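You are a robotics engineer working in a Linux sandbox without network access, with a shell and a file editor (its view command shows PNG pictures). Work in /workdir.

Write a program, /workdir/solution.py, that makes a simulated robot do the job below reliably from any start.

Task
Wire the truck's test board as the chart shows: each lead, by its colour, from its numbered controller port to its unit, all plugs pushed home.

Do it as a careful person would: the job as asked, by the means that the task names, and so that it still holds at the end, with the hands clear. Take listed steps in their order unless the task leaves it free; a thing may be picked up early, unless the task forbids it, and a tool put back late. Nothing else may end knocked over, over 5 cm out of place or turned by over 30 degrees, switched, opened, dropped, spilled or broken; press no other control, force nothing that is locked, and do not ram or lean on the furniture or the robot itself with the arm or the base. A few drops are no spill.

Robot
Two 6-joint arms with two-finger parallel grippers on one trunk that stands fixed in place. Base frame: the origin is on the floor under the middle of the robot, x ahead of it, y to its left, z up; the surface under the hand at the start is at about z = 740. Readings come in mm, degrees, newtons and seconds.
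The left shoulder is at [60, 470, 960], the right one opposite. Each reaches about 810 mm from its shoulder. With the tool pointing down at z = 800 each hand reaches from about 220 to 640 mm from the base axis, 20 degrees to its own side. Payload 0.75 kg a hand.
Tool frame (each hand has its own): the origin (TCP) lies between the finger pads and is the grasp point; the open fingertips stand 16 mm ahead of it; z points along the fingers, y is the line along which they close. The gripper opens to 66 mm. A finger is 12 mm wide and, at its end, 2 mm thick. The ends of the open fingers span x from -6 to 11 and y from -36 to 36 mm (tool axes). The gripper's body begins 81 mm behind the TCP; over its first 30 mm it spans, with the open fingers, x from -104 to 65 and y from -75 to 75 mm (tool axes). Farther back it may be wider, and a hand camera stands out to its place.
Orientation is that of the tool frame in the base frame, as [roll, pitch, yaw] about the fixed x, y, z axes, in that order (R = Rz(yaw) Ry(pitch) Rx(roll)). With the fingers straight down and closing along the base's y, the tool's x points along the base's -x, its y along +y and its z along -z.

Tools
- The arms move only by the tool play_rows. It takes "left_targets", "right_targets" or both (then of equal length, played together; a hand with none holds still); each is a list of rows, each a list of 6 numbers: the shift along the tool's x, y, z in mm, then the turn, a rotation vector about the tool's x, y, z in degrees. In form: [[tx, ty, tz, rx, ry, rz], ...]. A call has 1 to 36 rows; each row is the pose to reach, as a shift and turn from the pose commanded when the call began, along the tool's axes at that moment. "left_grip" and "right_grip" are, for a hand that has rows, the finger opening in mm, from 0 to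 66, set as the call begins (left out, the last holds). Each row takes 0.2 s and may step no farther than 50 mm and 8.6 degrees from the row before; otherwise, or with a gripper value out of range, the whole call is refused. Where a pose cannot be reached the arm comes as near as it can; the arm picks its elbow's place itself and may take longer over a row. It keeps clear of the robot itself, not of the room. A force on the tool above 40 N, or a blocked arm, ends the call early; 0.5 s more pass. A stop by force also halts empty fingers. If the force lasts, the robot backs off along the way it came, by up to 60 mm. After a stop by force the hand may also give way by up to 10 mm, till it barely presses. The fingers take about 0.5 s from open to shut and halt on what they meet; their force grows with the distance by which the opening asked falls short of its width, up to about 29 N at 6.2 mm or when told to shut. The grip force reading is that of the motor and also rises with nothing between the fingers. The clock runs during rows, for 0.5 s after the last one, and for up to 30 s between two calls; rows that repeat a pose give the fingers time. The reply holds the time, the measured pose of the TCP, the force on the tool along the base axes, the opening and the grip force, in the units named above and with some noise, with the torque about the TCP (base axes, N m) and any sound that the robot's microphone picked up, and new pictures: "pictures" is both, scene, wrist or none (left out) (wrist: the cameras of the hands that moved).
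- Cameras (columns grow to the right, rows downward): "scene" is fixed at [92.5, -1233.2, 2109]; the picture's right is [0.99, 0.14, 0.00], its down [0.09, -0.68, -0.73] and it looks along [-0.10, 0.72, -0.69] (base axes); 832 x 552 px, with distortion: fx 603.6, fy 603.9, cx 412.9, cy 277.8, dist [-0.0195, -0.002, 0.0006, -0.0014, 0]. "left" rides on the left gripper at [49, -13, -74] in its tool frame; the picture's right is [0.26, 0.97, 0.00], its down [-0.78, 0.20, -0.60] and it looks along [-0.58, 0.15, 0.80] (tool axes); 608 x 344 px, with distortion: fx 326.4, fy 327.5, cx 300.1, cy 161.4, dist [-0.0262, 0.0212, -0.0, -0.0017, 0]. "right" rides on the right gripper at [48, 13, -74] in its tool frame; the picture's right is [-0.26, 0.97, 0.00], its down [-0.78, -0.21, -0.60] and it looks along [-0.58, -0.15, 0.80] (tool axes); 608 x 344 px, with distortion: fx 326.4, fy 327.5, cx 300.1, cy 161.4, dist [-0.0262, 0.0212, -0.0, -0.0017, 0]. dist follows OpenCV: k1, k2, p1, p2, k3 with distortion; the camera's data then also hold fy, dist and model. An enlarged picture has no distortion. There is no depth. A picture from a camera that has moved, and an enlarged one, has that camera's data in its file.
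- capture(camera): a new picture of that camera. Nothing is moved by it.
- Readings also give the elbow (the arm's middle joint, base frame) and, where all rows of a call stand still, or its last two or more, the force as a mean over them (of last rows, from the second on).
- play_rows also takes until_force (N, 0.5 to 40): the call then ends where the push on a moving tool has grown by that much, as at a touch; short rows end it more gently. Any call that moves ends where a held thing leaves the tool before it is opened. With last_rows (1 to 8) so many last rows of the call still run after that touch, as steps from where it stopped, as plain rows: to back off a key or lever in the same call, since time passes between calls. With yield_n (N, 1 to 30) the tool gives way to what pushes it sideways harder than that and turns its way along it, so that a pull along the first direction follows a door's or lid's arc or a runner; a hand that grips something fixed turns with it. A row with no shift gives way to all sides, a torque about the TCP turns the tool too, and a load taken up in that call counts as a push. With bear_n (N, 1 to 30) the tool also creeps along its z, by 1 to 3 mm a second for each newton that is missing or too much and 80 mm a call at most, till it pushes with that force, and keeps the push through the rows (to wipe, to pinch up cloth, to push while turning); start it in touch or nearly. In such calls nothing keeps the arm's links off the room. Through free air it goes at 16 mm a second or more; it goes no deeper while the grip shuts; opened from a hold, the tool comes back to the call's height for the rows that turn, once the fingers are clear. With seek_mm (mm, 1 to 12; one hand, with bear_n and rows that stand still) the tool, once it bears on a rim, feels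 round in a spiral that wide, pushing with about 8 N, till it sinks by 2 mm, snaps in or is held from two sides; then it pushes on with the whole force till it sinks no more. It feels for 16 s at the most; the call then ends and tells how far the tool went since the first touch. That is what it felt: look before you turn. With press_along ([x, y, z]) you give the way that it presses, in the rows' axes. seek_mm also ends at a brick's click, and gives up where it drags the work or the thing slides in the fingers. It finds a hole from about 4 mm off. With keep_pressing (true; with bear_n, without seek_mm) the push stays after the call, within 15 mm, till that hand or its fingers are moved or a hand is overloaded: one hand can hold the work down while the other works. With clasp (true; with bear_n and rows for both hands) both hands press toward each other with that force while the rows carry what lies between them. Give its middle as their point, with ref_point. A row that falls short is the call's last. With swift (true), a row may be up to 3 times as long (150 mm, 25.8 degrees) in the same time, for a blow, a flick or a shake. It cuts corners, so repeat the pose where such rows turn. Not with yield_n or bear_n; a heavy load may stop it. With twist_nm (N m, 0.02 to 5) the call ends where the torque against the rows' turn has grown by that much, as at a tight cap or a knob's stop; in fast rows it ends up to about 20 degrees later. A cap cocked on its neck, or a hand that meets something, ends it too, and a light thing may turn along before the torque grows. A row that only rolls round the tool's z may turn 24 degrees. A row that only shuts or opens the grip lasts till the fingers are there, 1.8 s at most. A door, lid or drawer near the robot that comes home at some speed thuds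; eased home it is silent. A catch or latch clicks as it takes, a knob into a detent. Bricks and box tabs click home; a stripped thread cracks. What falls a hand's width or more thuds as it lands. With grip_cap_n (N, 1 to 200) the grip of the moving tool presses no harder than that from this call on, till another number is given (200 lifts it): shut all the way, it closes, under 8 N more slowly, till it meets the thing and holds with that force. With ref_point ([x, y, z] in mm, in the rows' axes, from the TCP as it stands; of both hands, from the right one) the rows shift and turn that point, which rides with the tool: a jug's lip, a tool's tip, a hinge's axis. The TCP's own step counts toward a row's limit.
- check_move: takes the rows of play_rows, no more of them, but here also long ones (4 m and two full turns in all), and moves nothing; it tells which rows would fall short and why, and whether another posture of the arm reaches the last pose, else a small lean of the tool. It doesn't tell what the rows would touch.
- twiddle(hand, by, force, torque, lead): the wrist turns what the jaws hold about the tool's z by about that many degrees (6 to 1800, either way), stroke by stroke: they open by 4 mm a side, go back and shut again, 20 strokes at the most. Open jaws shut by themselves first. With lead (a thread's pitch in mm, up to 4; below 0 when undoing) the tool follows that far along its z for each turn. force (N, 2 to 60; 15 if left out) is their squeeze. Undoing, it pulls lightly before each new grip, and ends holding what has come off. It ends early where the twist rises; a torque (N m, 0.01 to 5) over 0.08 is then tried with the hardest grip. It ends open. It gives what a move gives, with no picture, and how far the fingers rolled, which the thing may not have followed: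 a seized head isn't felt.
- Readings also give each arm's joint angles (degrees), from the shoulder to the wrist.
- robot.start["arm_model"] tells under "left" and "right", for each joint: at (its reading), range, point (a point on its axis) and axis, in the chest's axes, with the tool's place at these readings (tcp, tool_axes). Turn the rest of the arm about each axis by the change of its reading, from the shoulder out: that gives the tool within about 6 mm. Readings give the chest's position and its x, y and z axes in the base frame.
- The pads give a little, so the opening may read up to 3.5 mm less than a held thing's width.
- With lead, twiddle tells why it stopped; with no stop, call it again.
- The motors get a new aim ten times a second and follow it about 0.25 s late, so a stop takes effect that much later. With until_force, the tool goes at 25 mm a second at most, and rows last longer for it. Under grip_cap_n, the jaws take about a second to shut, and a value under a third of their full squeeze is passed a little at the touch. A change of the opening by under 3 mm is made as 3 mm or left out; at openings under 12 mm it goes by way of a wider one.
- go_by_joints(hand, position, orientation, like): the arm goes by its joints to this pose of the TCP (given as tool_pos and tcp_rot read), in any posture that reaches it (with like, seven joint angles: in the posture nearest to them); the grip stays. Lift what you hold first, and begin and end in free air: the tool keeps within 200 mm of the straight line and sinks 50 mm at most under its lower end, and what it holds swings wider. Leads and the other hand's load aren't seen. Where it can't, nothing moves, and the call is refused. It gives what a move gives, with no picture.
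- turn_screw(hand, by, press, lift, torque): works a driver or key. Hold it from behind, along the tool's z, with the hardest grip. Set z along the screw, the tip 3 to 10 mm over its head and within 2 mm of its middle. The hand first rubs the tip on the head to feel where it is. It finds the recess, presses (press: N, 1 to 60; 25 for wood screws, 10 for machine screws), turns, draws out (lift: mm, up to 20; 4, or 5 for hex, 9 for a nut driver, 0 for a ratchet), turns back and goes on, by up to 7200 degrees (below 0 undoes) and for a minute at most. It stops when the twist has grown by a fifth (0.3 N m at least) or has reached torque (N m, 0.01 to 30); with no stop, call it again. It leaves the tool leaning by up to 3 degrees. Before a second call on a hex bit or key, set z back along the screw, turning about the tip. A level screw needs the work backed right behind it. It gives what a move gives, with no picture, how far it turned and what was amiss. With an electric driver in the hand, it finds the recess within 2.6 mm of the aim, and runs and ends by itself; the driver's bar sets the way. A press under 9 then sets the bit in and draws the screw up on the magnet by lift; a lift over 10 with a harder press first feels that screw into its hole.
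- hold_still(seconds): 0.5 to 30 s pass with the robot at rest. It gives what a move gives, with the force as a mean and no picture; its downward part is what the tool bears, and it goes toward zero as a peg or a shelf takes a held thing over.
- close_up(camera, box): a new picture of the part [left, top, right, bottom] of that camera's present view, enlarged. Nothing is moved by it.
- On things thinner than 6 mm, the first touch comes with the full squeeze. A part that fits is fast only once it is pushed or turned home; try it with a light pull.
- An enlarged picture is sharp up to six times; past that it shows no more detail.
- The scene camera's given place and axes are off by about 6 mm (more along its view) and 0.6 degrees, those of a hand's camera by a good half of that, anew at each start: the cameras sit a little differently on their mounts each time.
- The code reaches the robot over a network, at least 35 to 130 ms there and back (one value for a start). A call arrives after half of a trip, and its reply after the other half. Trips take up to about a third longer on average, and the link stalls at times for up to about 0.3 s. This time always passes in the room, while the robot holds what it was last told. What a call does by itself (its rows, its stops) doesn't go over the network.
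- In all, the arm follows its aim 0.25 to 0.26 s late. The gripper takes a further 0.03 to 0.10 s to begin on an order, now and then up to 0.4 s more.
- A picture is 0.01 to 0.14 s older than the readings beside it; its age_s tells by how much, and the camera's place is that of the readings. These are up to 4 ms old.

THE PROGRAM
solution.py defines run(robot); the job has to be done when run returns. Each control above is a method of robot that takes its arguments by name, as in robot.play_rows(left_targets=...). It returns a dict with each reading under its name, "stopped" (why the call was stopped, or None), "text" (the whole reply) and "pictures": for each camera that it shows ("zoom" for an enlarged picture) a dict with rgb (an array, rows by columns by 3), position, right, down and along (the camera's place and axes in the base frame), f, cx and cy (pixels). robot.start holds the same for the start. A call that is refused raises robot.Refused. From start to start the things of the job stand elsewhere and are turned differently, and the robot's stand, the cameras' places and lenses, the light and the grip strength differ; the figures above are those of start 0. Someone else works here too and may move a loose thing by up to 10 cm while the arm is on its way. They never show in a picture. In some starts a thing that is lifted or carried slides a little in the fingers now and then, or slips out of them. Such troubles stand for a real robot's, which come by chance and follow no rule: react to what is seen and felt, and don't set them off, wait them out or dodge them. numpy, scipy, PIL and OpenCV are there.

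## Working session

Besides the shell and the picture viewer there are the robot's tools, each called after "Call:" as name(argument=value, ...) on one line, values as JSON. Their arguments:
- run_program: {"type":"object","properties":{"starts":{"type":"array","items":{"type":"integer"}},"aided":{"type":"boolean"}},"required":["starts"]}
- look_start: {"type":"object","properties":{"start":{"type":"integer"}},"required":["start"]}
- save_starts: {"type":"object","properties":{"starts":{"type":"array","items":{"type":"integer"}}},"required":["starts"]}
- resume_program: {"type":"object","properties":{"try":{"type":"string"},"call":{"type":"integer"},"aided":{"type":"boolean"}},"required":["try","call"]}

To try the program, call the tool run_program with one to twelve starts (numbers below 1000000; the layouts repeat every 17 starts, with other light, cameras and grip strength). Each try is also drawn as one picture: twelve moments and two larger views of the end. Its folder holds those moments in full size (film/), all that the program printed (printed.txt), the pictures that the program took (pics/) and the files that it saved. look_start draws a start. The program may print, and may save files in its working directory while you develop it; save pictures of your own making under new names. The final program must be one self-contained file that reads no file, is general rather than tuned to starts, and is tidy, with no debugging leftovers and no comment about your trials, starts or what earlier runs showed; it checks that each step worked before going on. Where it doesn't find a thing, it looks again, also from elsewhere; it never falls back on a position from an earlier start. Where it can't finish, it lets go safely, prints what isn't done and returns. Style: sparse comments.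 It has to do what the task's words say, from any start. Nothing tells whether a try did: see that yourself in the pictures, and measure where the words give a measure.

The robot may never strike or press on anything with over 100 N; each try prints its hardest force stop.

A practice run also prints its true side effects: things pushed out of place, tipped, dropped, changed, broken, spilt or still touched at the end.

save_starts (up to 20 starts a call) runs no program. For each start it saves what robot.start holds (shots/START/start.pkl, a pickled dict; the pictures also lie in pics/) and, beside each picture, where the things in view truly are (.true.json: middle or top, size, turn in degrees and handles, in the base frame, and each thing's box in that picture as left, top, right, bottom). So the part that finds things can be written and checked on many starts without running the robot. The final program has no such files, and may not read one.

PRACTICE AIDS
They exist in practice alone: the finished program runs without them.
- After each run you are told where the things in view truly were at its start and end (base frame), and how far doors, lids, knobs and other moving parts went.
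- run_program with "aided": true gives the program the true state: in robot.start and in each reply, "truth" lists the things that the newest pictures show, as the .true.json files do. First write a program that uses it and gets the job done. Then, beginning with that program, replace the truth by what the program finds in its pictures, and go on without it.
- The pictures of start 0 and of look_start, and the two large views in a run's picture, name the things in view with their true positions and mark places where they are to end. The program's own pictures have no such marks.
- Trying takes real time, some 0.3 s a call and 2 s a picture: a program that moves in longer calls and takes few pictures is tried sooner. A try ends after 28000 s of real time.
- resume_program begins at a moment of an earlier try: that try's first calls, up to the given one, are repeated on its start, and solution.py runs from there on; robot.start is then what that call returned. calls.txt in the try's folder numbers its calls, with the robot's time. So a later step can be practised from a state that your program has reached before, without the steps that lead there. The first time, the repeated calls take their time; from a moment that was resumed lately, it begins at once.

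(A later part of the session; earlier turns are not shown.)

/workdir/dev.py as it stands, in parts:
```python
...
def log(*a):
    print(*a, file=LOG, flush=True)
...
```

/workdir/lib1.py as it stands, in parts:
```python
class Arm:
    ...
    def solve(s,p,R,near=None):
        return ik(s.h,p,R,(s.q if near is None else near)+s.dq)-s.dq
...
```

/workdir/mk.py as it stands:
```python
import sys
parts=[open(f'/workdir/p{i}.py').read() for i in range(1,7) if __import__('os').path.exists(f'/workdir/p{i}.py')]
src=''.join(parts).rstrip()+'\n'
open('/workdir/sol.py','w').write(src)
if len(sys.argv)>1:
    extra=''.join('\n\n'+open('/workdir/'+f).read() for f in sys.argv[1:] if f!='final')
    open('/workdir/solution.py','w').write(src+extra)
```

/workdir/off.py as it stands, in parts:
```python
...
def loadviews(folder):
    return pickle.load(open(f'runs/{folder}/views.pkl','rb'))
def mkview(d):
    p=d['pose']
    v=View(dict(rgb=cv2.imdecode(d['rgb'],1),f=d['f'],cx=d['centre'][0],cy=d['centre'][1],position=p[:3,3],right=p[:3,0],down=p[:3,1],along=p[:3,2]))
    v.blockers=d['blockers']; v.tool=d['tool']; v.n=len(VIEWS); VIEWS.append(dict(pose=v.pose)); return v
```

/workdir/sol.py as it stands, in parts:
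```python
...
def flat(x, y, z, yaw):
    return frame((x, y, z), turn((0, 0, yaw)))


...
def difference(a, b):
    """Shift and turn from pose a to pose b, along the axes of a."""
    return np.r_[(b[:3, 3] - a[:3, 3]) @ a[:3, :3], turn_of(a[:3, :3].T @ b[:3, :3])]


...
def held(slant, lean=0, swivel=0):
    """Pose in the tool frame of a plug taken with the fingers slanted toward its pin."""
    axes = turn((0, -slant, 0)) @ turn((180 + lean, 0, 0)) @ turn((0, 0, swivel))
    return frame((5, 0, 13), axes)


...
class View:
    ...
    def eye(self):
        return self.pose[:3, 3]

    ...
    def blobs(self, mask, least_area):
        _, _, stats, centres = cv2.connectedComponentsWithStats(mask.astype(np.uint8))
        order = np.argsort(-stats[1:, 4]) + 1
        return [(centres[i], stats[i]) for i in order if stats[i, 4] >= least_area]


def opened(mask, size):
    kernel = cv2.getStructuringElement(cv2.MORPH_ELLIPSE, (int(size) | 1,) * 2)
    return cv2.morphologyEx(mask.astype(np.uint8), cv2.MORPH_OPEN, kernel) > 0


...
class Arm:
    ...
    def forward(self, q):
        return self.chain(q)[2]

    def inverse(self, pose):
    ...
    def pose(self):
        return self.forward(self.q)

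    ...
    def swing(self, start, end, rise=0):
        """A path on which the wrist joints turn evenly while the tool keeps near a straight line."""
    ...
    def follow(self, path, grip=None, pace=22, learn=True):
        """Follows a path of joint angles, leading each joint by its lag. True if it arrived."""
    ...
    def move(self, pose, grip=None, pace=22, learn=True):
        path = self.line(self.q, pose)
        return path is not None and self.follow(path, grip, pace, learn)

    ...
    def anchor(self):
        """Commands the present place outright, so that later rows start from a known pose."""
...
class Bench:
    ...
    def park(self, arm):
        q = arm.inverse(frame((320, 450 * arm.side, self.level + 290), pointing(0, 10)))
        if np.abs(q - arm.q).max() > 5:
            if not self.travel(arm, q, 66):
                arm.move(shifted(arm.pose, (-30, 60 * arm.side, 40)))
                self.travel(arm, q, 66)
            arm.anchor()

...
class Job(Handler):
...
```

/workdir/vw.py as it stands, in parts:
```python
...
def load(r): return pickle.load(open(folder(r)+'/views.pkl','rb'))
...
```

```bash
cd /workdir; cat > an.sh <<'EOF'
#!/bin/bash
# anomalies of a batch: an.sh NNN
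for d in runs/$1_start*; do
echo "== $d moves $(grep -c ' plan ' $d/log.txt) snaps $(grep -c 'heard: snap' $d/log.txt) misses $(grep -c 'enters False' $d/log.txt) push $(grep ' push ' $d/log.txt | awk '{printf "%s%s ", substr($4,1,1), $5}') gaps $(grep ' inspect ' $d/log.txt | awk '{printf "%.1f ", $5}')"
grep -E "take False|plug_in False|STOP|REFUSED|FAILED|Error|carry False|in_hand none|pinches True|press_again|close_look None|sight_plug none|seat_gap None|array|heard: [^s]|calibrate False|read_chart None" $d/log.txt | cut -c1-${W:-110}
done
EOF
chmod +x an.sh; ./an.sh 025
```

```text
== runs/025_start18 moves 8 snaps 8 misses 1 push T14 T14 T14 T14 T14 T14 T14 T18  gaps 0.6 0.1 0.2 -0.2 0.2 0.2 0.7 -0.0 
[165 v51] pinches True
== runs/025_start19 moves 12 snaps 8 misses 0 push T14 T14 T14 T14 T14 T14 T14 T14  gaps 0.5 -0.2 0.1 -0.0 0.3 0.4 0.1 0.2 
[204 v57] take False
[210 v59] take False
[216 v61] take False
[218 v62] plan -3.5 l orange(343,199,745 157 s0.79) (0, 0, 0) ->(array([306., 219.]), 130); 75
== runs/025_start20 moves 9 snaps 8 misses 0 push T14 T14 T10 T14 T14 T10 T14 T14  gaps 0.0 0.2 0.1 -0.2 -0.1 1.1 -0.4 0.4 
[30 v12] read_chart None
[34 v13] read_chart None
[38 v14] read_chart None
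[42 v15] read_chart None
[46 v16] read_chart None
[50 v17] read_chart None
[54 v18] read_chart None
[58 v19] read_chart None
[400 v111] plan -15.6 r yellow(376,-120,745 -126 s0.67) (14, 0, 0) ->(array([302., -24.]), -150); 103
[490 v130] sight_plug none 0.31/58
[493 v132] sight_plug none 0.33/62
== runs/025_start21 moves 8 snaps 8 misses 1 push T14 T14 T14 T14 T14 T10 T14 T14  gaps -0.1 0.2 -0.2 -0.0 0.1 0.1 -0.3 0.0 
[30 v12] read_chart None
[34 v13] read_chart None
[38 v14] read_chart None
[46 v16] read_chart None
[50 v17] read_chart None
[54 v18] read_chart None
== runs/025_start22 moves 9 snaps 8 misses 0 push T14 T14 T14 T14 T14 T14 T14 T14  gaps 0.2 0.1 0.4 0.3 0.5 0.2 -0.3 0.6 
[195 v56] plan -15.0 l red(397,127,744 125 s0.84) (0, 0, 0) ->(array([287., -20.]), 160); 136
== runs/025_start23 moves 9 snaps 8 misses 0 push T14 T14 T10 T10 T14 T14 T14 T14  gaps 0.5 -0.1 -0.3 0.5 -0.0 0.2 0.4 1.2 
[30 v12] read_chart None
[274 v77] sight_plug none 0.34/69
[277 v79] sight_plug none 0.34/67
[408 v104] take False
== runs/025_start24 moves 10 snaps 8 misses 0 push T14 T14 T14 T18 T14 T14 T14 T14  gaps -0.2 0.4 0.1 1.2 0.1 0.1 -0.0 0.4 
[30 v12] read_chart None
[277 v76] take False
[430 v111] take False
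== runs/025_start25 moves 9 snaps 8 misses 1 push T10 T14 T14 T14 T14 T14 T14 T14  gaps 0.5 0.2 0.0 -0.3 0.4 -0.1 0.3 0.2 
[30 v12] read_chart None
[67 v25] take False
== runs/025_start26 moves 8 snaps 8 misses 0 push T14 T14 T14 T14 T14 T14 T14 T14  gaps 0.0 -0.0 0.3 -0.5 0.4 0.3 -0.1 0.4 
[30 v12] read_chart None
== runs/025_start27 moves 13 snaps 8 misses 1 push T14 T14 T14 T14 T14 T14 T10 T14  gaps 0.4 -0.7 0.6 1.2 0.2 0.9 0.2 -0.3 
[30 v12] read_chart None
[34 v13] read_chart None
[206 v58] plan -4.2 l blue(476,158,743 47 s0.69) (14, 0, 0) ->(array([294.,  -7.]), -170); 85
[431 v106] take False
[437 v108] take False
[443 v110] take False
[445 v111] plan -3.6 l orange(449,173,743 134 s0.60) (0, 0, 0) ->(array([386., 211.]), 130); 137
```

```bash
cd /workdir && for s in 20 24; do echo == $s; grep -E "seat_gap|plan|push|heard" runs/025_start$s/log.txt | awk '/seat_gap/{print $1,$3,$4,$5,$(NF-4),$(NF-3),$(NF-2),$NF} /plan/{print $1,$5,$6,$(NF-1)}' | tr '\n' ';'; echo; done
```

```text
== 20
[110 l red(452,-87,745 ->4;;[148 seat_gap -0.5 0.89/243 [537.0, -2.0, 787.0] 3;[156 l red(391,226,745 ->red;;[192 seat_gap -0.1 0.83/218 [527.0, -78.0, 785.0] 4;[239 l orange(354,-24,745 ->3;;[276 seat_gap -0.2 0.81/219 [537.0, 34.0, 786.0] 0;[298 l orange(375,256,745 ->blue;;[336 seat_gap -0.1 0.75/70 [524.0, 267.0, 784.0] 0;[357 l yellow(300,137,745 ->1;;[395 seat_gap 0.9 0.80/191 [535.0, 106.0, 788.0] 4;[400 r yellow(376,-120,745 -150);;[418 l yellow(297,-24,745 ->green;;[457 seat_gap -0.3 0.61/112 [525.0, 182.0, 784.0] 0;[472 l blue(454,95,745 ->2;;[519 seat_gap -0.4 0.71/177 [536.0, 70.0, 786.0] 1;[524 r blue(404,-175,745 ->purple;;[562 seat_gap 0.6 0.85/145 [528.0, -164.0, 785.0] 4;[567 seat_gap 0.0 0.84/240 [528.0, -164.0, 785.0] 4;[569 seat_gap 0.2 0.71/202 [528.0, -78.0, 785.0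] 0;[571 seat_gap 0.1 0.75/183 [537.0, -2.0, 787.0] 0;[573 seat_gap -0.2 0.74/174 [537.0, 34.0, 786.0] 0;[577 seat_gap -0.1 0.74/206 [536.0, 70.0, 786.0] 0;[579 seat_gap 1.1 0.78/205 [536.0, 106.0, 788.0] 0;[581 seat_gap -0.4 0.76/195 [525.0, 182.0, 784.0] 0;[583 seat_gap 0.4 0.83/192 [524.0, 267.0, 784.0] 0;
== 24
[55 l red(332,326,745 ->4;;[95 seat_gap -0.3 0.93/256 [514.0, 36.0, 787.0] 3;[100 r red(330,-69,745 ->red;;[139 seat_gap -0.2 0.90/206 [510.0, -41.0, 785.0] 4;[160 l yellow(274,-160,745 ->green;;[198 seat_gap -0.2 0.97/172 [489.0, 218.0, 785.0] 3;[206 l yellow(235,236,745 ->1;;[244 seat_gap -0.4 0.81/206 [505.0, 144.0, 787.0] 4;[262 l orange(239,301,745 ->blue;;[292 l orange(281,-41,745 ->3;;[331 seat_gap 0.5 0.82/226 [511.0, 72.0, 788.0] 3;[339 l orange(310,246,745 ->blue;;[377 seat_gap -0.1 0.67/63 [481.0, 303.0, 785.0] 3;[382 l blue(409,189,745 ->2;;[419 seat_gap -0.2 0.71/194 [508.0, 108.0, 787.0] 3;[424 r blue(397,-143,745 ->purple;;[432 r blue(401,-145,745 ->purple;;[469 seat_gap -0.6 0.77/119 [517.0, -126.0, 785.0] 2;[474 seat_gap -0.2 0.90/245 [517.0, -126.0, 785.0] 2;[476 seat_gap 0.4 0.79/222 [511.0, -41.0, 785.0] 1;[478 seat_gap 0.1 0.82/192 [515.0, 36.0, 787.0] 1;[480 seat_gap 1.2 0.78/178 [512.0, 72.0, 788.0] 0;[484 seat_gap 0.1 0.74/211 [508.0, 108.0, 787.0] 1;[486 seat_gap 0.1 0.75/203 [505.0, 144.0, 787.0] 1;[488 seat_gap -0.0 0.74/192 [489.0, 219.0, 785.0] 0;[490 seat_gap 0.4 0.81/179 [482.0, 303.0, 785.0] 0;
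```

```bash
cd /workdir && sed -n '/^\[38[3-9]/p;/^\[39[0-4]/p' runs/025_start20/log.txt | cut -c1-120 | tail -12; sed -n '/^\[32[1-9]/p' runs/025_start24/log.txt | cut -c1-120; python vw.py 025_start20 4 400 12-21; cp v/a.png v/b.png; python vw.py 025_start21 4 400 12-19; python -c "
import cv2,numpy as np
cv2.imwrite('v/a.png',np.vstack([cv2.imread('v/b.png'),cv2.imread('v/a.png')]))"
```

```text
[385 v109] move True l [528. 115. 804.] err [-0.6 -0.6  1.3]
[386 v109] press 3.5 err [-0.   -0.   -0.39] F [3.3, -2.57, 4.49] 10.8
[387 v109] press 7 err [-0.4  -0.31  0.31] F [5.83, -3.74, 8.86] 10.8
[387 v109] enters True [-1.  -0.9 -2.1]
[388 v109] press 10 err [ 0.1   0.3  -0.29] F [5.99, -3.98, 10.46] 10.8
[389 v109] press 14 err [-0.9  0.2 -3.7] F [5.93, -3.94, 14.69] 10.8
[390 v109] push True 14
[390 v109] plug_in True
[391 v109] grip 22 21.9 0.0
[392 v109] move True l [514. 118. 801.] err [0.1 0.6 0.1]
[393 v109] move True l [467. 127. 823.] err [-0.3 -1.9 -0.9]
[394 v109] move True l [428. 135. 853.] err [ 0.5 -0.5 -0.4]
[321 v91] move True l [503.  66. 805.] err [-1.  -1.3  0.4]
[322 v91] press 3.5 err [-0.08  0.48 -1.  ] F [-2.04, -0.09, 7.13] 10.8
[323 v91] press 7 err [ 0.03 -0.06  0.42] F [-0.2, -0.52, 10.18] 10.8
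[323 v91] enters True [-1.1 -0.9 -3.5]
[324 v91] press 10 err [-0.08  0.13  0.61] F [2.18, -2.31, 12.15] 10.8
[325 v91] press 14 err [-0.53  0.22 -3.35] F [1.09, -2.8, 17.02] 10.8
[326 v91] push True 14
[326 v91] plug_in True
[327 v91] grip 22 21.9 0.2
[328 v91] move True l [489.  66. 801.] err [ 0.9 -0.2  0.4]
[329 v91] move True l [441.  73. 823.] err [-0.9  1.7 -0.9]
```

View /workdir/v/a.png

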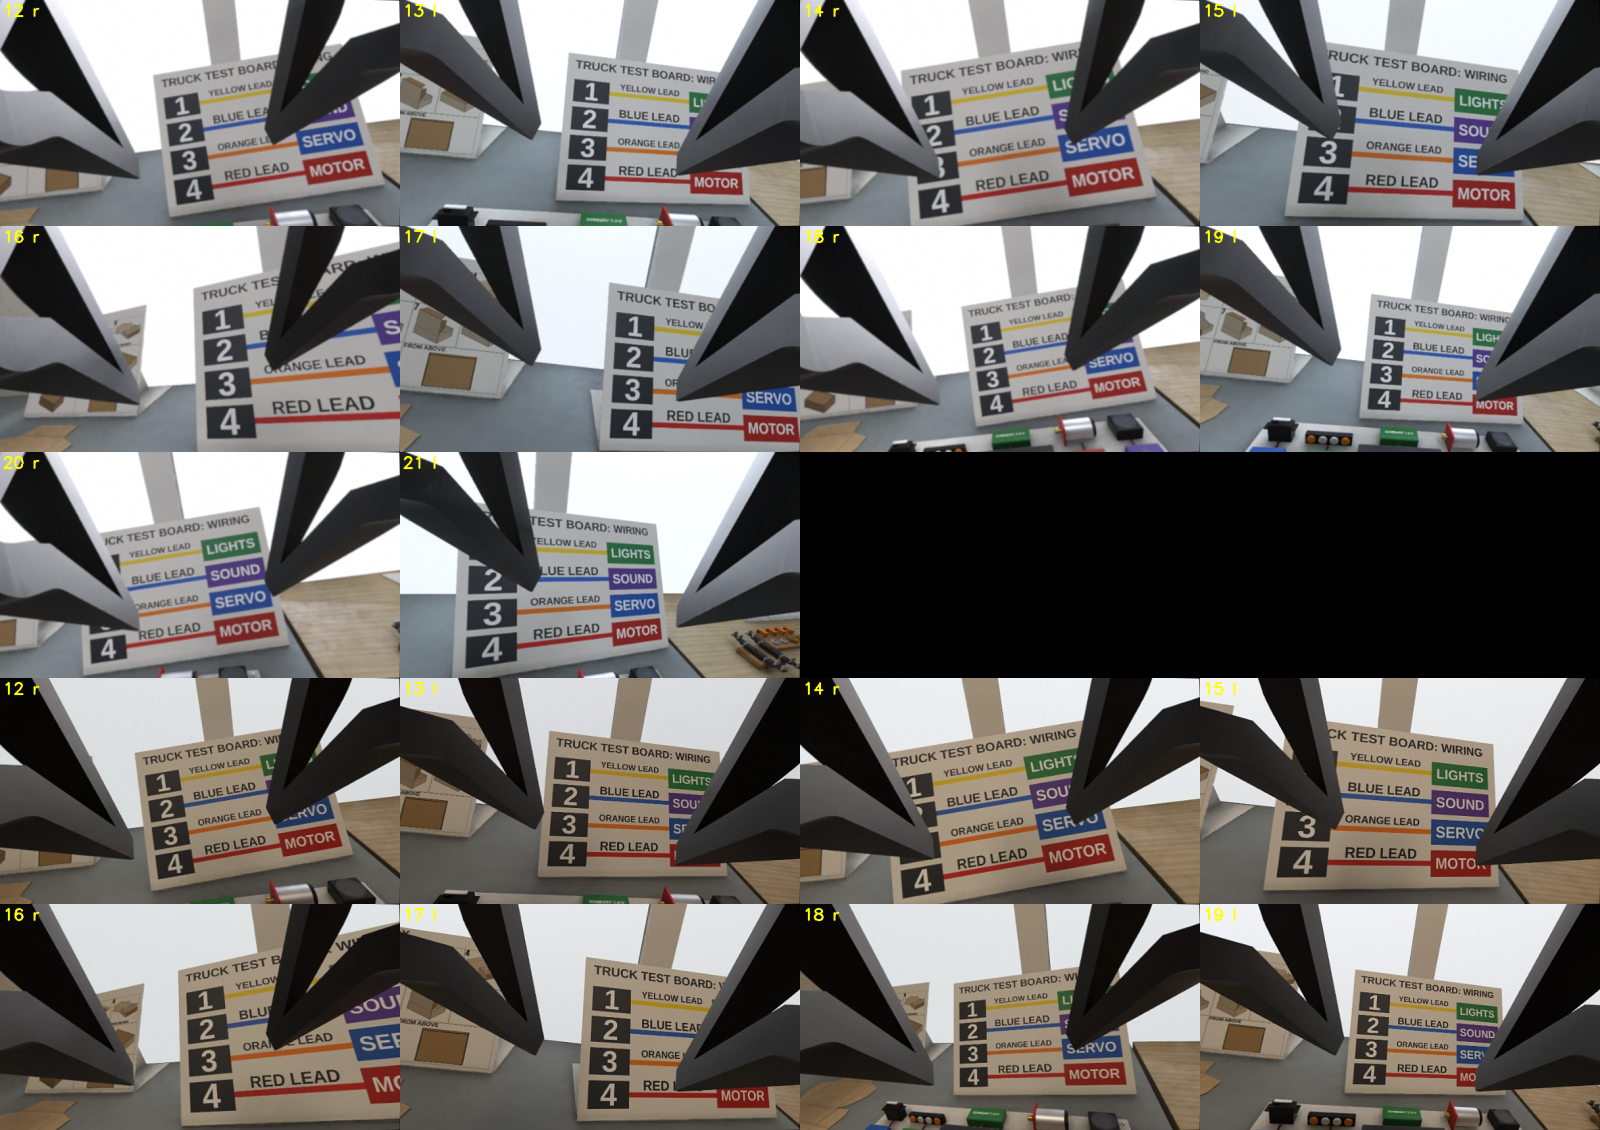

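```bash
cd /workdir && cat > t2.py <<'EOF'
exec(open('off.py').read())
import re,glob
for f in sorted(glob.glob('runs/025_start*'))+['runs/021_start14','runs/022_start0','runs/022_start11']:
    V=loadviews(f[5:]); ks=[int(m) for m in re.findall(r' v(\d+)\] read_chart \{',open(f+'/log.txt').read())]
    A=np.zeros((3,3)); b=np.zeros(3)
    for k in ks:
        v=mkview(V[k]); c=[c for c,s in v.blobs(opened(~opened(~v.masks['purple'],11),9),300)]
        c=max(c,key=lambda c:c[1]); d=v.pose[:3,:3]@np.r_[(c-v.centre)/v.f,1]; d/=norm(d)
        P=np.eye(3)-np.outer(d,d); A+=P; b+=P@v.eye
    print(f[5:],np.linalg.solve(A+1e-6*np.eye(3),b).round(),V[ks[0]]['board'][:2,3].round(),ks)
EOF
python t2.py; for x in 19:204 19:210 23:408 24:277 24:430 25:67 27:431; do s=${x%:*}; c=${x#*:}; echo "-- $x"; grep -v find_ runs/025_start$s/log.txt | grep -B5 "^\[$c v.*take False" | grep -v "survey" | cut -c1-125 | head -n -2; done
```

```text
025_start18 [716.   4. 881.] [519.  95.] [12, 13]
025_start19 [704. -69. 903.] [501.  29.] [12, 13]
025_start20 [ 782. -188.  879.] [557.  58.] [20, 21]
025_start21 [ 779. -137.  867.] [499.  74.] [15, 19]
025_start22 [ 691. -144.  907.] [562. -58.] [12, 13]
025_start23 [762. -60. 879.] [520.  53.] [13, 14]
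025_start24 [814. -63. 860.] [528.  82.] [13, 14]
025_start25 [745. -88. 883.] [507.  72.] [13, 14]
025_start26 [ 798. -219.  877.] [575. -91.] [13, 14]
025_start27 [ 759. -148.  887.] [580.  21.] [14, 15]
021_start14 [ 830. -202.  865.] [516.  -7.] [13, 15]
022_start0 [ 848. -131.  873.] [569.  -6.] [12, 13]
022_start11 [716. -49. 897.] [554. -11.] [12, 13]
-- 19:204
[198 v56] plan -19.8 l orange(342,202,745 157 s0.63) (17,) ->blue; 27
[202 v56] move True l [341. 203. 816.] err [-1.6  0.8 -1.9]
[203 v57] close_look orange(345,200,740 157 s0.89) 0.93/62 0.98/103 true [335.0, 202.0, 746.0] tilt 90
-- 19:210
[206 v58] plan -13.8 l orange(342,199,745 157 s0.79) (17,) ->blue; 27
[208 v58] move True l [342. 200. 816.] err [-0.4 -0.6 -0.2]
[209 v59] close_look orange(345,200,739 157 s0.89) 0.88/59 0.98/103 true [335.0, 202.0, 746.0] tilt 90
-- 23:408
[402 v103] plan -23.2 r red(375,-155,746 -167 s0.66) (28,) ->red; 3
[406 v103] move True r [ 385. -153.  815.] err [ 1.  -0.7 -2. ]
[407 v104] close_look red(376,-156,745 -170 s0.94) 0.99/68 0.99/95 true [372.0, -154.0, 746.0] tilt 90
-- 24:277
[273 v75] move True l [244. 287. 777.] err [ 0.1 -0.2  7.7]
[274 v76] in_hand [ 3.46  0.69 24.28] slant 25.2 gap 10.8 0.97/84 0.25/19 0.95/82
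[275 v76] move True l [244. 287. 762.] err [ 3.1 -3.4  9.8]
[276 v76] grip 26 25.8 0.0
-- 24:430
[424 v110] plan -22.7 r blue(397,-143,745 -123 s0.82) (22,) ->purple; 2
[428 v110] move True r [ 400. -139.  815.] err [-1.1  0.5  0.5]
[429 v111] close_look blue(400,-145,742 -126 s0.95) 0.94/63 0.94/100 true [403.0, -139.0, 746.0] tilt 90
-- 25:67
[63 v25] move True l [240. 153. 766.] err [ 0.7 -1.4 10.6]
[64 v25] move True l [240. 153. 754.] err [ 0.3 -0.9 22.3]
[65 v25] grip 0 0.0 21.1
[66 v25] grip 26 26.0 0.1
-- 27:431
[425 v105] plan -20.4 l orange(448,171,743 130 s0.57) (17,) ->blue; 1
[429 v105] move True l [448. 171. 814.] err [-3.   0.4 -1.6]
[430 v106] close_look orange(449,172,739 134 s0.89) 0.91/61 0.93/99 true [449.0, 168.0, 746.0] tilt 90
```

```bash
cd /workdir && grep -v find_ runs/025_start24/log.txt | sed -n '/^\[262 .*plan/,/^\[277 .*take/p' | cut -c1-130; grep -v find_ runs/025_start25/log.txt | sed -n '/plan/,/^\[67 .*take/p' | head -9| cut -c1-130; cat > t2.py <<'EOF'
exec(open('off.py').read())
for f,ns in (('025_start24',(268,269,270,271,272,273)),('025_start25',(60,61,62,63,64))):
    S=pickle.load(open(f'runs/{f}/states.pkl','rb')); V=loadviews(f)
    for n in ns: print(n,S[n][1][0]['command'].round(1), [ (d['q']-d['offsets']).round(1) for d in V if d['call']==n])
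EOF
python t2.py; python vw.py 025_start24 3 400 74-76; cp v/a.png v/b.png; python vw.py 025_start25 3 400 24 25 26;  python -c "
import cv2,numpy as np
cv2.imwrite('v/a.png',np.vstack([cv2.imread('v/b.png'),cv2.imread('v/a.png')]))"
```

```text
[262 v73] plan 8.4 l orange(239,301,745 100 s0.64) (28,) ->blue; 31
[266 v73] move True l [241. 291. 814.] err [ 1.9 -1.   0.5]
[267 v74] close_look orange(240,300,743 99 s0.90) 0.95/60 0.97/103 true [237.0, 306.0, 746.0] tilt 90
[268 v74] move True l [241. 290. 780.] err [ 0.8  0.2 -0.2]
[269 v75] close_look orange(240,301,742 99 s0.91) 0.96/67 0.96/103 true [237.0, 306.0, 746.0] tilt 90
[270 v75] move True l [242. 290. 763.] err [ 1.4 -1.9  0. ]
[271 v75] move True l [242. 290. 751.] err [ 2.2 -3.1 10.8]
[272 v75] grip 0 10.8 33.2
[273 v75] move True l [244. 287. 777.] err [ 0.1 -0.2  7.7]
[274 v76] in_hand [ 3.46  0.69 24.28] slant 25.2 gap 10.8 0.97/84 0.25/19 0.95/82
[275 v76] move True l [244. 287. 762.] err [ 3.1 -3.4  9.8]
[276 v76] grip 26 25.8 0.0
[277 v76] move True l [248. 283. 929.] err [ 1.2 -2.5  8.7]
[277 v76] take False
[55 v23] plan 2.8 l yellow(239,164,745 94 s0.95) (28,) ->green; 80
[59 v23] move True l [240. 153. 815.] err [1.8 0.9 0.1]
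[60 v24] close_look yellow(239,164,744 95 s0.95) 0.94/65 0.95/100 true [237.0, 164.0, 746.0] tilt 90
[61 v24] move True l [240. 154. 781.] err [ 0.5 -0.1 -0.9]
[62 v25] close_look yellow(240,164,745 95 s0.94) 0.99/69 0.99/105 true [237.0, 164.0, 746.0] tilt 90
[63 v25] move True l [240. 153. 766.] err [ 0.7 -1.4 10.6]
[64 v25] move True l [240. 153. 754.] err [ 0.3 -0.9 22.3]
[65 v25] grip 0 0.0 21.1
[66 v25] grip 26 26.0 0.1
268 [ 54.8  23.5 124.5 -18.3  59.5 -18. ] []
269 [ 54.8  23.5 124.5 -18.3  59.5 -18. ] [array([ 54.7,  23.7, 124.2, -18.4,  59.5, -17.9])]
270 [ 54.4  26.5 123.1 -18.4  56.8 -17.2] []
271 [ 54.6  28.6 124.1 -19.   54.9 -16.6] []
272 [ 54.6  28.6 124.1 -19.   54.9 -16.6] []
273 [ 54.6  22.8 124.  -17.8  59.2 -18.7] []
60 [ 64.5  33.2  95.4  -8.   78.7 -14.4] [array([ 64.5,  33.2,  95.2,  -8. ,  78.8, -14.8])]
61 [ 64.7  37.3  94.7  -7.9  74.4 -13.6] []
62 [ 64.7  37.3  94.7  -7.9  74.4 -13.6] [array([ 64.5,  37.5,  95.3,  -8. ,  74.5, -13.7])]
63 [ 64.7  39.2  94.6  -7.9  72.6 -13.2] []
64 [ 64.7  40.8  94.5  -8.1  71.2 -12.8] []
```

View /workdir/v/a.png

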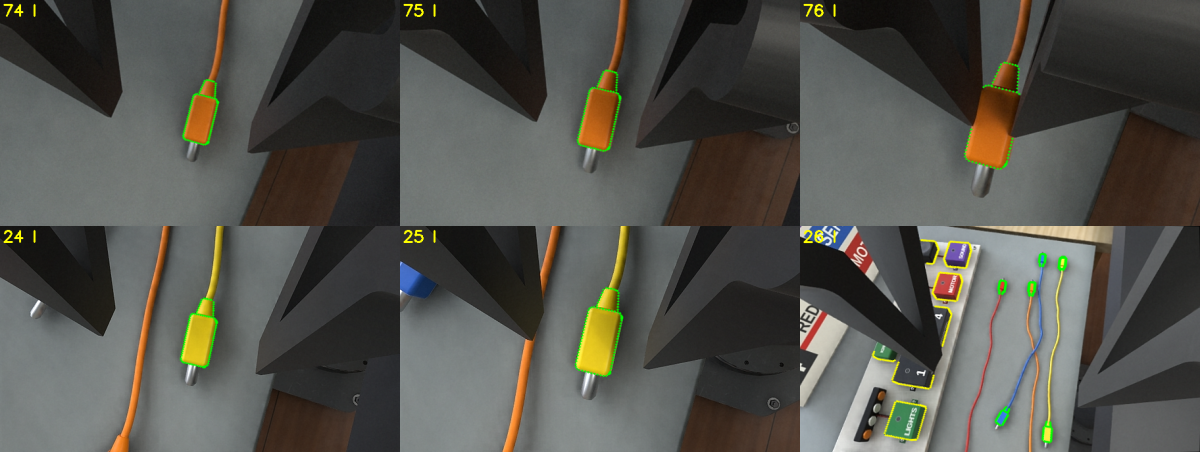

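```bash
cd /workdir && cat > e5.py <<'EOF'
def _run(robot):
    job = Job(robot); arm = job.arms[0]
    job.park(job.arms[1])
    def tool(x, y, h, s, z=746): return flat(x, y, z, h) @ inv(held(s))
    def check(p):
        return robot.check_move(left_targets=[difference(arm.forward(arm.command), p).tolist()])
    arm.follow(arm.swing(arm.q, arm.inverse(tool(260, 164, 95, 28, 900)))); arm.anchor()
    for x in (239, 280):
        r = check(tool(x, 164, 95, 28)); log({k: v for k, v in r.items() if k != 'pictures'})
    ok = check(tool(300, 164, 95, 28))['text']
    for y, h, s in ((164, 95, 28), (164, 95, 14), (164, 120, 28), (164, 150, 28), (164, 150, 17), (164, 170, 0), (164, 70, 28), (300, 95, 28), (300, 130, 28), (300, 160, 22), (50, 95, 28), (-100, -95, 28), (-100, -130, 28), (100, -95, 28)):
        arm.follow(arm.swing(arm.q, arm.inverse(tool(260, y, h, s, 900)))); arm.anchor()
        out = ''
        for x in range(190, 290, 8):
            t = check(tool(x, y, h, s))['text']
            out += ' .' if t.split('\n')[0][:25] == ok.split('\n')[0][:25] else ' X'
        log(y, h, s, out)
    arm.follow(arm.swing(arm.q, arm.inverse(tool(260, 164, 95, 28, 900)))); arm.anchor()
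    arm.move(tool(239, 164, 95, 28, 800)); p = tool(239, 164, 95, 28, 756)
    arm.move(p); log(job.link.readings['text'], job.link.readings.keys())
EOF
python mk.py dev.py dev2.py e5.py
```

```text
(no output)
```

Call:
run_program(starts=[25], aided=true)

```text
start 25: the program ran to its end; ended at 85 s after 223 calls; force stops 0; side effects: none; picture: runs/026_start25/film.png
truly, at the start (base frame, mm): orange lead middle [282.0, 63.0, 743.0]; orange plug middle [255.0, 233.0, 746.0], turned -73.0 degrees; orange plug middle [317.0, -105.0, 746.0], turned -87.0 degrees; yellow lead middle [252.0, -8.0, 743.0]; yellow plug middle [237.0, 164.0, 746.0], turned -76.0 degrees; yellow plug middle [265.0, -181.0, 746.0], turned -104.0 degrees; red lead middle [366.0, 75.0, 743.0]; red plug middle [353.0, 247.0, 746.0], turned -61.0 degrees; red plug middle [378.0, -97.0, 746.0], turned -114.0 degrees; blue lead middle [294.0, -12.0, 744.0]; blue plug middle [312.0, 158.0, 746.0], turned -108.0 degrees; blue plug middle [310.0, -182.0, 746.0], turned -131.0 degrees; printed battery cover middle [380.0, 410.0, 749.0], turned -85.0 degrees; spares box right side middle [414.0, 487.0, 741.0], turned to -0.0 degrees (shut 90.0, open 0.0); test board middle [505.0, 72.0, 768.0], turned -85.0 degrees; spares box right front ear middle [325.0, 487.0, 741.0], turned to -0.0 degrees (shut 90.0, open 0.0)
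truly, at the end (base frame, mm): orange lead middle [282.0, 63.0, 743.0]; orange plug middle [317.0, -105.0, 746.0], turned -87.0 degrees; yellow lead middle [252.0, -8.0, 743.0]; yellow plug middle [265.0, -181.0, 746.0], turned -104.0 degrees; red lead middle [366.0, 75.0, 743.0]; red plug middle [353.0, 247.0, 746.0], turned -61.0 degrees; red plug middle [378.0, -97.0, 746.0], turned -114.0 degrees; blue lead middle [294.0, -12.0, 744.0]; blue plug middle [312.0, 158.0, 746.0], turned -108.0 degrees; blue plug middle [310.0, -182.0, 746.0], turned -131.0 degrees; test board middle [505.0, 72.0, 768.0], turned -85.0 degrees; printed battery cover middle [380.0, 410.0, 749.0], turned -85.0 degrees; trailer wheel middle [465.0, -556.0, 790.0], turned -90.0 degrees; wheel cradle middle [465.0, -585.0, 751.0], turned -90.0 degrees; spares box right front ear middle [325.0, 487.0, 741.0], turned to -0.0 degrees (shut 90.0, open 0.0); leaf spring middle [580.0, -424.0, 767.0], turned -90.0 degrees
truly, parts that move: spares box right side turns from 90 (shut) to 0 (open) degrees: -0 at the start, -0 to -0 on the way, -0 at the end; spares box right front ear turns from 90 (shut) to 0 (open) degrees: -0 at the start, -0 to -0 on the way, -0 at the end
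0 seated 56s cpu 1s
```

```bash
cd /workdir && cut -c1-600 $(ls -d runs/*_start25 | tail -1)/log.txt
```

```text
{'stopped': None, 'text': "left hand would fall short: row 1 (row 1: the arm would meet the robot's body; short by 27.0 mm and 0.0 degrees; no clear posture reaches the last pose from here; it does with the tool turned by [-1.0, 13.0, 7.0] degrees about the base axes)", 'left hand would fall short': "row 1 (row 1: the arm would meet the robot's body; short by 27.0 mm and 0.0 degrees; no clear posture reaches the last pose from here; it does with the tool turned by [-1.0, 13.0, 7.0] degrees about the base axes)", 'truth': [{'name': 'orange lead', 'centre': [282.0, 63.0, 743.0], 'corners': [[257
{'stopped': None, 'text': 'every row is in reach', 'every row is in reach': '', 'truth': [{'name': 'orange lead', 'centre': [282.0, 63.0, 743.0], 'corners': [[257.0, 215.0, 746.0], [315.0, -87.0, 746.0], [315.0, -87.0, 746.0], [257.0, 215.0, 746.0]], 'top_z': 746.0}, {'name': 'orange plug', 'centre': [255.0, 233.0, 746.0], 'size': [12.0, 12.0, 40.0], 'yaw': -73.0, 'tilt': 90, 'foot_top_z': [740.0, 752.0]}, {'name': 'orange plug', 'centre': [317.0, -105.0, 746.0], 'size': [12.0, 12.0, 40.0], 'yaw': -87.0, 'tilt': 90, 'foot_top_z': [740.0, 752.0]}, {'name': 'yellow lead', 'centre': [252.0, -8.0,
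164 95 28  X X X X X X X X . . . . .
164 95 14  X X X X X X X X . . . . .
164 120 28  X X X X X . . . . . . . .
164 150 28  X X . . . . . . . . . . .
164 150 17  X X X . . . . . . . . . .
164 170 0  X X X X X X . . . . . . .
164 70 28  X X X X X X X X X X X . .
300 95 28  X X X X X X X X . . . . .
300 130 28  X X X X . . . . . . . . .
300 160 22  X . . . . . . . . . . . .
50 95 28  X X X X X X X X . . . . .
-100 -95 28  X X X X X X X X . . . . .
-100 -130 28  X X X X . . . . . . . . .
100 -95 28  X X X X X X X X . . . . .
[37 v-1] move True l [240. 154. 809.] err [-0.9  1.8  0.9]
[38 v-1] move True l [240. 154. 765.] err [-0.9  1.1 13.1]
clock: 84.7
left_tool_pos: [239.0, 154.6, 778.2]
left_tcp_rot: [-179.9, -27.9, 95.1]
left_ft_force: [-1.6, 4.3, 1.7]
left_moment: [0.13, 0.06, 0.05]
left_finger_gap: 66.0
left_grasp_force: 0.1
left_joint angles: [65.3, 37.8, 0.0, 95.4, -9.4, 73.5, -14.8]
left_elbow: [156.1, 260.0, 1159.8]
left hand out of reach, approached as far as the arm can: row 3 (row 3: the arm would meet the robot's body; short by 11.0 mm and 0.0 degrees)
right_tool_pos: [320.2, -449.7, 1033.9]
right_tcp_rot: [179.2, 11.0, 179.6]
right_ft_force: [0.0, -0.5, 0.1]
right_moment: [0.01, -0.01, 0.02]
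right_finger_gap: 66.0
right_grasp_force: 0.1
right_joint angles: [4.6, -25.6, 0.0, 120.7, -0.1, 73.9, 4.9]
right_elbow: [-16.1, -476.1, 1256.0]
left joints allow a turn about the tool's z of: [20.0, 0.0]
chest position: [-0.0, 0.0, 959.9]
chest axes: [[1.0, 0.0, 0.0], [0.0, 1.0, 0.0], [0.0, 0.0, 1.0]] dict_keys(['stopped', 'text', 'clock', 'left_tool_pos', 'left_tcp_rot', 'left_ft_force', 'left_moment', 'left_finger_gap', 'left_grasp_force', 'left_joint angles', 'left_elbow', 'left hand out of reach, approached as far as the arm can', 'right_tool_pos', 'right_tcp_rot', 'right_ft_force', 'right_moment', 'right_finger_gap', 'right_grasp_force', 'right_joint angles', 'right_elbow', "left joints allow a turn about the tool's z of", 'chest position', 'chest axes', 'truth', 'pictures'])
```

```bash
cd /workdir && grep -v find_ runs/025_start20/log.txt | sed -n '/^\[48[89]/p;/^\[49[0-9]/p' | grep -E "watch|sight" | cut -c1-130; python vw.py 025_start20 3 500 130 132 134; cp v/a.png v/b.png; python vw.py 025_start23 3 500 77 79 81;  python -c "
import cv2,numpy as np
cv2.imwrite('v/a.png',np.vstack([cv2.imread('v/b.png'),cv2.imread('v/a.png')]))"; cat runs/025*/log.txt | grep sight_plug | grep -v none | awk '{for(i=1;i<=NF;i++) if($i ~ /^[01]\.[0-9]+\/[0-9]+$/){print $i; break}}' | sort | head -12 | tr '\n' ' '; echo; cat runs/025*/log.txt | grep sight_plug | grep -v none | awk '{k=0;for(i=1;i<=NF;i++) if($i ~ /^[01]\.[0-9]+\/[0-9]+$/){k++; if(k==2)print $i}}' | sort | head -12 | tr '\n' ' '
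```

```text
[489 v129] watch True [ 46.  24.  71.   3.  76. -19.]
[490 v130] sight_plug none 0.31/58
[492 v131] watch True [ 46.  24.  71.   3.  75. -19.]
[493 v132] sight_plug none 0.33/62
[495 v133] watch True [ 47.  23.  88.   5.  50. -15.]
[496 v134] sight_plug d [-2.1  0.4 -1.9] -6.2 tip [-4.6  0.7 11.7] 0.48/89 0.89/47 true [533.0, 68.0, 810.0] tilt 6
0.35/66 0.36/72 0.38/70 0.38/71 0.44/79 0.46/83 0.47/83 0.47/92 0.48/86 0.48/89 0.48/91 0.48/91 
0.57/32 0.58/40 0.62/30 0.62/39 0.65/36 0.66/35 0.67/36 0.69/36 0.69/36 0.69/44 0.70/37 0.70/38 
```

View /workdir/v/a.png

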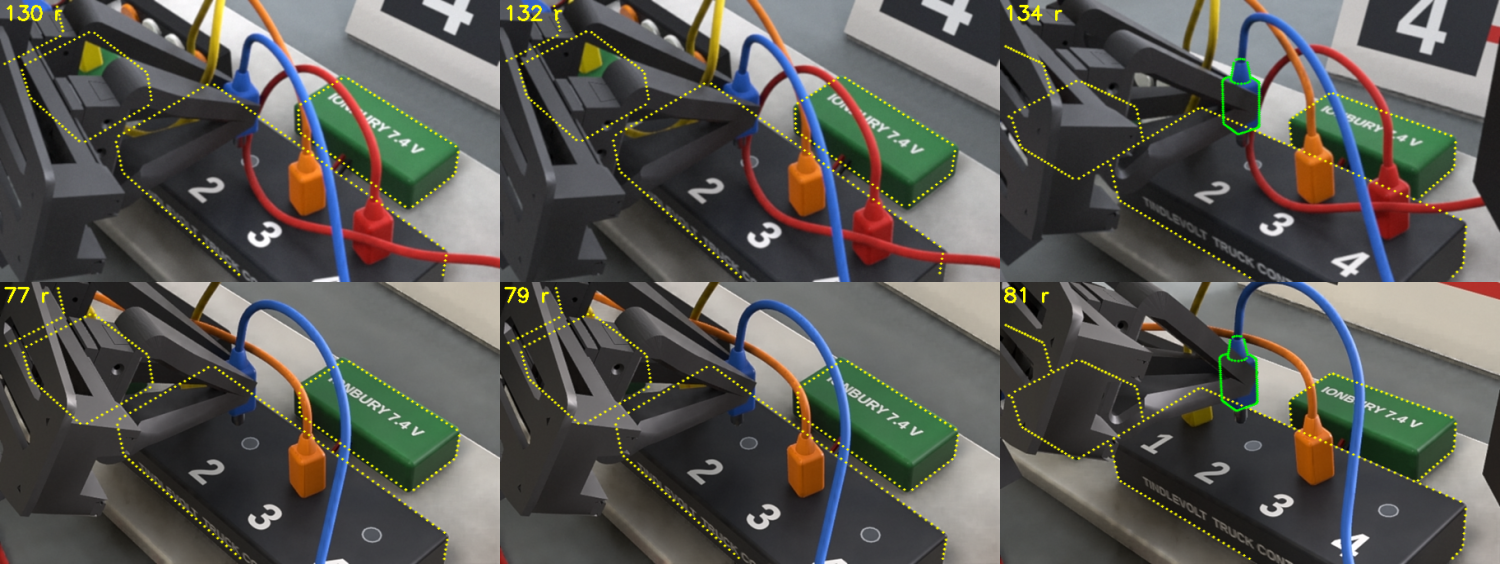

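```bash
cd /workdir && ls && wc -l p?.py && cat mk.py && cat p1.py
```

```text
an.sh
ba0.py
ba1.py
cal.py
dev.py
dev2.py
dev3.py
e1.py
e2.py
e3.py
e4.py
e5.py
grid.py
lg.sh
lib0.py
lib1.py
log.txt
mk.py
off.py
old
p1.py
p2.py
p3.py
p4.py
p5.py
p6.py
pics
plot.py
runs
shots
sol.py
solution.py
start0
t.py
t1.py
t2.py
v
vw.py
  160 p1.py
  181 p2.py
  238 p3.py
  187 p4.py
  226 p5.py
  555 p6.py
 1547 total
import sys
parts=[open(f'/workdir/p{i}.py').read() for i in range(1,7) if __import__('os').path.exists(f'/workdir/p{i}.py')]
src=''.join(parts).rstrip()+'\n'
open('/workdir/sol.py','w').write(src)
if len(sys.argv)>1:
    extra=''.join('\n\n'+open('/workdir/'+f).read() for f in sys.argv[1:] if f!='final')
    open('/workdir/solution.py','w').write(src+extra)
"""Wires the truck's test board as its chart shows.

One hand takes a plug off the table and stands it over its socket, the other hand's camera
lines it up, and the plug is pushed home. Units: mm, degrees, newtons.
"""
import itertools
from collections import namedtuple

import cv2
import numpy as np
from numpy.linalg import inv, norm

# ---------------------------------------------------------------- geometry

UP = np.array([0., 0., 1.])


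def turn(vector):
    return cv2.Rodrigues(np.radians(np.asarray(vector, float)))[0]


def turn_of(rotation):
    return np.degrees(cv2.Rodrigues(np.ascontiguousarray(rotation))[0].ravel())


def frame(position=(0, 0, 0), rotation=np.eye(3)):
    pose = np.eye(4)
    pose[:3, :3], pose[:3, 3] = rotation, position
    return pose


def flat(x, y, z, yaw):
    return frame((x, y, z), turn((0, 0, yaw)))


def nudge(x):
    return frame(x[:3], turn(x[3:]))


def shifted(pose, shift):
    return frame(shift) @ pose


def difference(a, b):
    """Shift and turn from pose a to pose b, along the axes of a."""
    return np.r_[(b[:3, 3] - a[:3, 3]) @ a[:3, :3], turn_of(a[:3, :3].T @ b[:3, :3])]


def place(pose, points):
    return np.asarray(points) @ pose[:3, :3].T + pose[:3, 3]


def heading(vector):
    return np.degrees(np.arctan2(vector[1], vector[0]))


def levelled(pose):
    return flat(*pose[:3, 3], heading(pose[:, 0]))


def wrap(angle):
    return (angle + 180) % 360 - 180


def pointing(azimuth, tilt):
    """Tool axes with the fingers tilted from straight down toward an azimuth."""
    return turn((0, 0, azimuth)) @ turn((0, -tilt, 0)) @ np.diag([-1., 1., -1.])


def estimate(residuals, sigma, start=None, rounds=5, outlier=1.):
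    """Robust least squares with a zero-mean prior. Gives the estimate and its covariance."""
    prior = 1 / np.square(sigma, dtype=float)
    x = np.zeros(len(prior)) if start is None else start
    for _ in range(rounds):
        r = residuals(x)
        slope = np.column_stack([(residuals(x + d) - r) / .02 for d in np.eye(len(x)) * .02])
        weighted = slope.T / (1 + (r / outlier) ** 2)
        covariance = inv(weighted @ slope + np.diag(prior))
        x = x - covariance @ (weighted @ r + prior * x)
    return x, covariance


# ---------------------------------------------------------------- shapes of the things

Solid = namedtuple('Solid', 'points colour')


def block(low, high, bevel=0.):
    middle, half = np.add(low, high) / 2, np.subtract(high, low) / 2
    return np.array([middle + np.array(sign) * (half - bevel + bevel * axis)
                     for sign in itertools.product((-1, 1), repeat=3) for axis in np.eye(3)])


def bounds(points, margin=0):
    return points.min(0) - margin, points.max(0) + margin


def box_distance(points, boxes):
    """Distance of each point from the nearest of some boxes, given as pairs of corners."""
    low, high = np.transpose(boxes, (1, 0, 2))
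    beyond = np.maximum(low - points[:, None], points[:, None] - high)
    return (norm(np.maximum(beyond, 0), axis=2) + np.minimum(beyond.max(2), 0)).min(1)


def lathe(*rings):
    angles = np.radians(np.arange(0, 360, 20))
    return np.array([(x, r * np.cos(a), r * np.sin(a)) for x, r in rings for a in angles])


LEAD_COLOURS = ('red', 'orange', 'yellow', 'blue')
HUES = {'red': (-18, 12, .5), 'orange': (14, 39, .63), 'yellow': (42, 68, .48),
        'green': (100, 170, .3), 'blue': (200, 238, .45), 'purple': (245, 300, .28)}

# Board frame: x away from the robot, y to its left, z up from the table.
UNITS = {'blue': 215, 'green': 130, 'red': -130, 'purple': -215}
SOCKETS = {**{port: np.array([-20, 90 - 36 * port, 36.1]) for port in (1, 2, 3, 4)},
           **{colour: np.array([-30, y, 34.1]) for colour, y in UNITS.items()}}
BOARD = [Solid(block((-56.5, -74.7, 12.3), (1.7, 74.7, 36.1), 1), 'dark'),
         Solid(block((23.8, -36.6, 12.3), (56.7, 36.6, 30.4), 1), 'green'),
         Solid(block((16.6, -237.2, 12.3), (60.4, -192.7, 35.1), 1), 'dark'),
         *(Solid(block((-59.4, y - 25.4, 12.3), (-15.1, y + 25.4, 34.1), 1), colour)
           for colour, y in UNITS.items())]
PLATE = ((-75, -260, 0), (75, 260, 12.3))
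SUPPORTS = [bounds(solid.points) for solid in BOARD] + [PLATE]
RING_RADIUS = 3.7
BACK_ROW = ((8, -250, 0), (70, 250, 60))
CHART_ROOM = ((150, -600, 0), (500, 600, 280))

# Plug frame: origin in the middle of the body, x along the pin, which is 10 mm long.
BODY = block((-11, -5.85, -5.85), (11, 5.85, 5.85), 1.1)
BOOT = lathe((-11, 4.1), (-19, 2.7))
LEAD_LENGTH = 375


def plug_shape(colour):
    return [Solid(BODY, colour), Solid(BOOT, colour)]


def held(slant, lean=0, swivel=0):
    """Pose in the tool frame of a plug taken with the fingers slanted toward its pin."""
    axes = turn((0, -slant, 0)) @ turn((180 + lean, 0, 0)) @ turn((0, 0, swivel))
    return frame((5, 0, 13), axes)


def upright(socket, azimuth):
    """Pose on the board of a plug that was pushed home by a hand pointing along an azimuth."""
    axes = np.array([[0., 0., -1.], [0., -1., 0.], [-1., 0., 0.]])
    return frame(SOCKETS[socket] + 11 * UP, turn((0, 0, azimuth)) @ axes)


# A finger's cross-sections in the tool frame: z, x from and to, y from and to beyond the gap.
FINGER = np.array([(16, -.7, 9.2, 0, 1.8), (-22.4, -14.15, 17, 3.65, 18.4), (-54, -25, 33, 6, 24)])


def finger(side, gap, levels=FINGER[:, 0]):
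    sections = [[np.interp(-z, -FINGER[:, 0], column) for column in FINGER.T] for z in levels]
    return np.array([(x, side * (gap / 2 + y), z) for z, x0, x1, y0, y1 in sections
                     for x in (x0, (x0 + x1) / 2, x1) for y in (y0, y1)])
```

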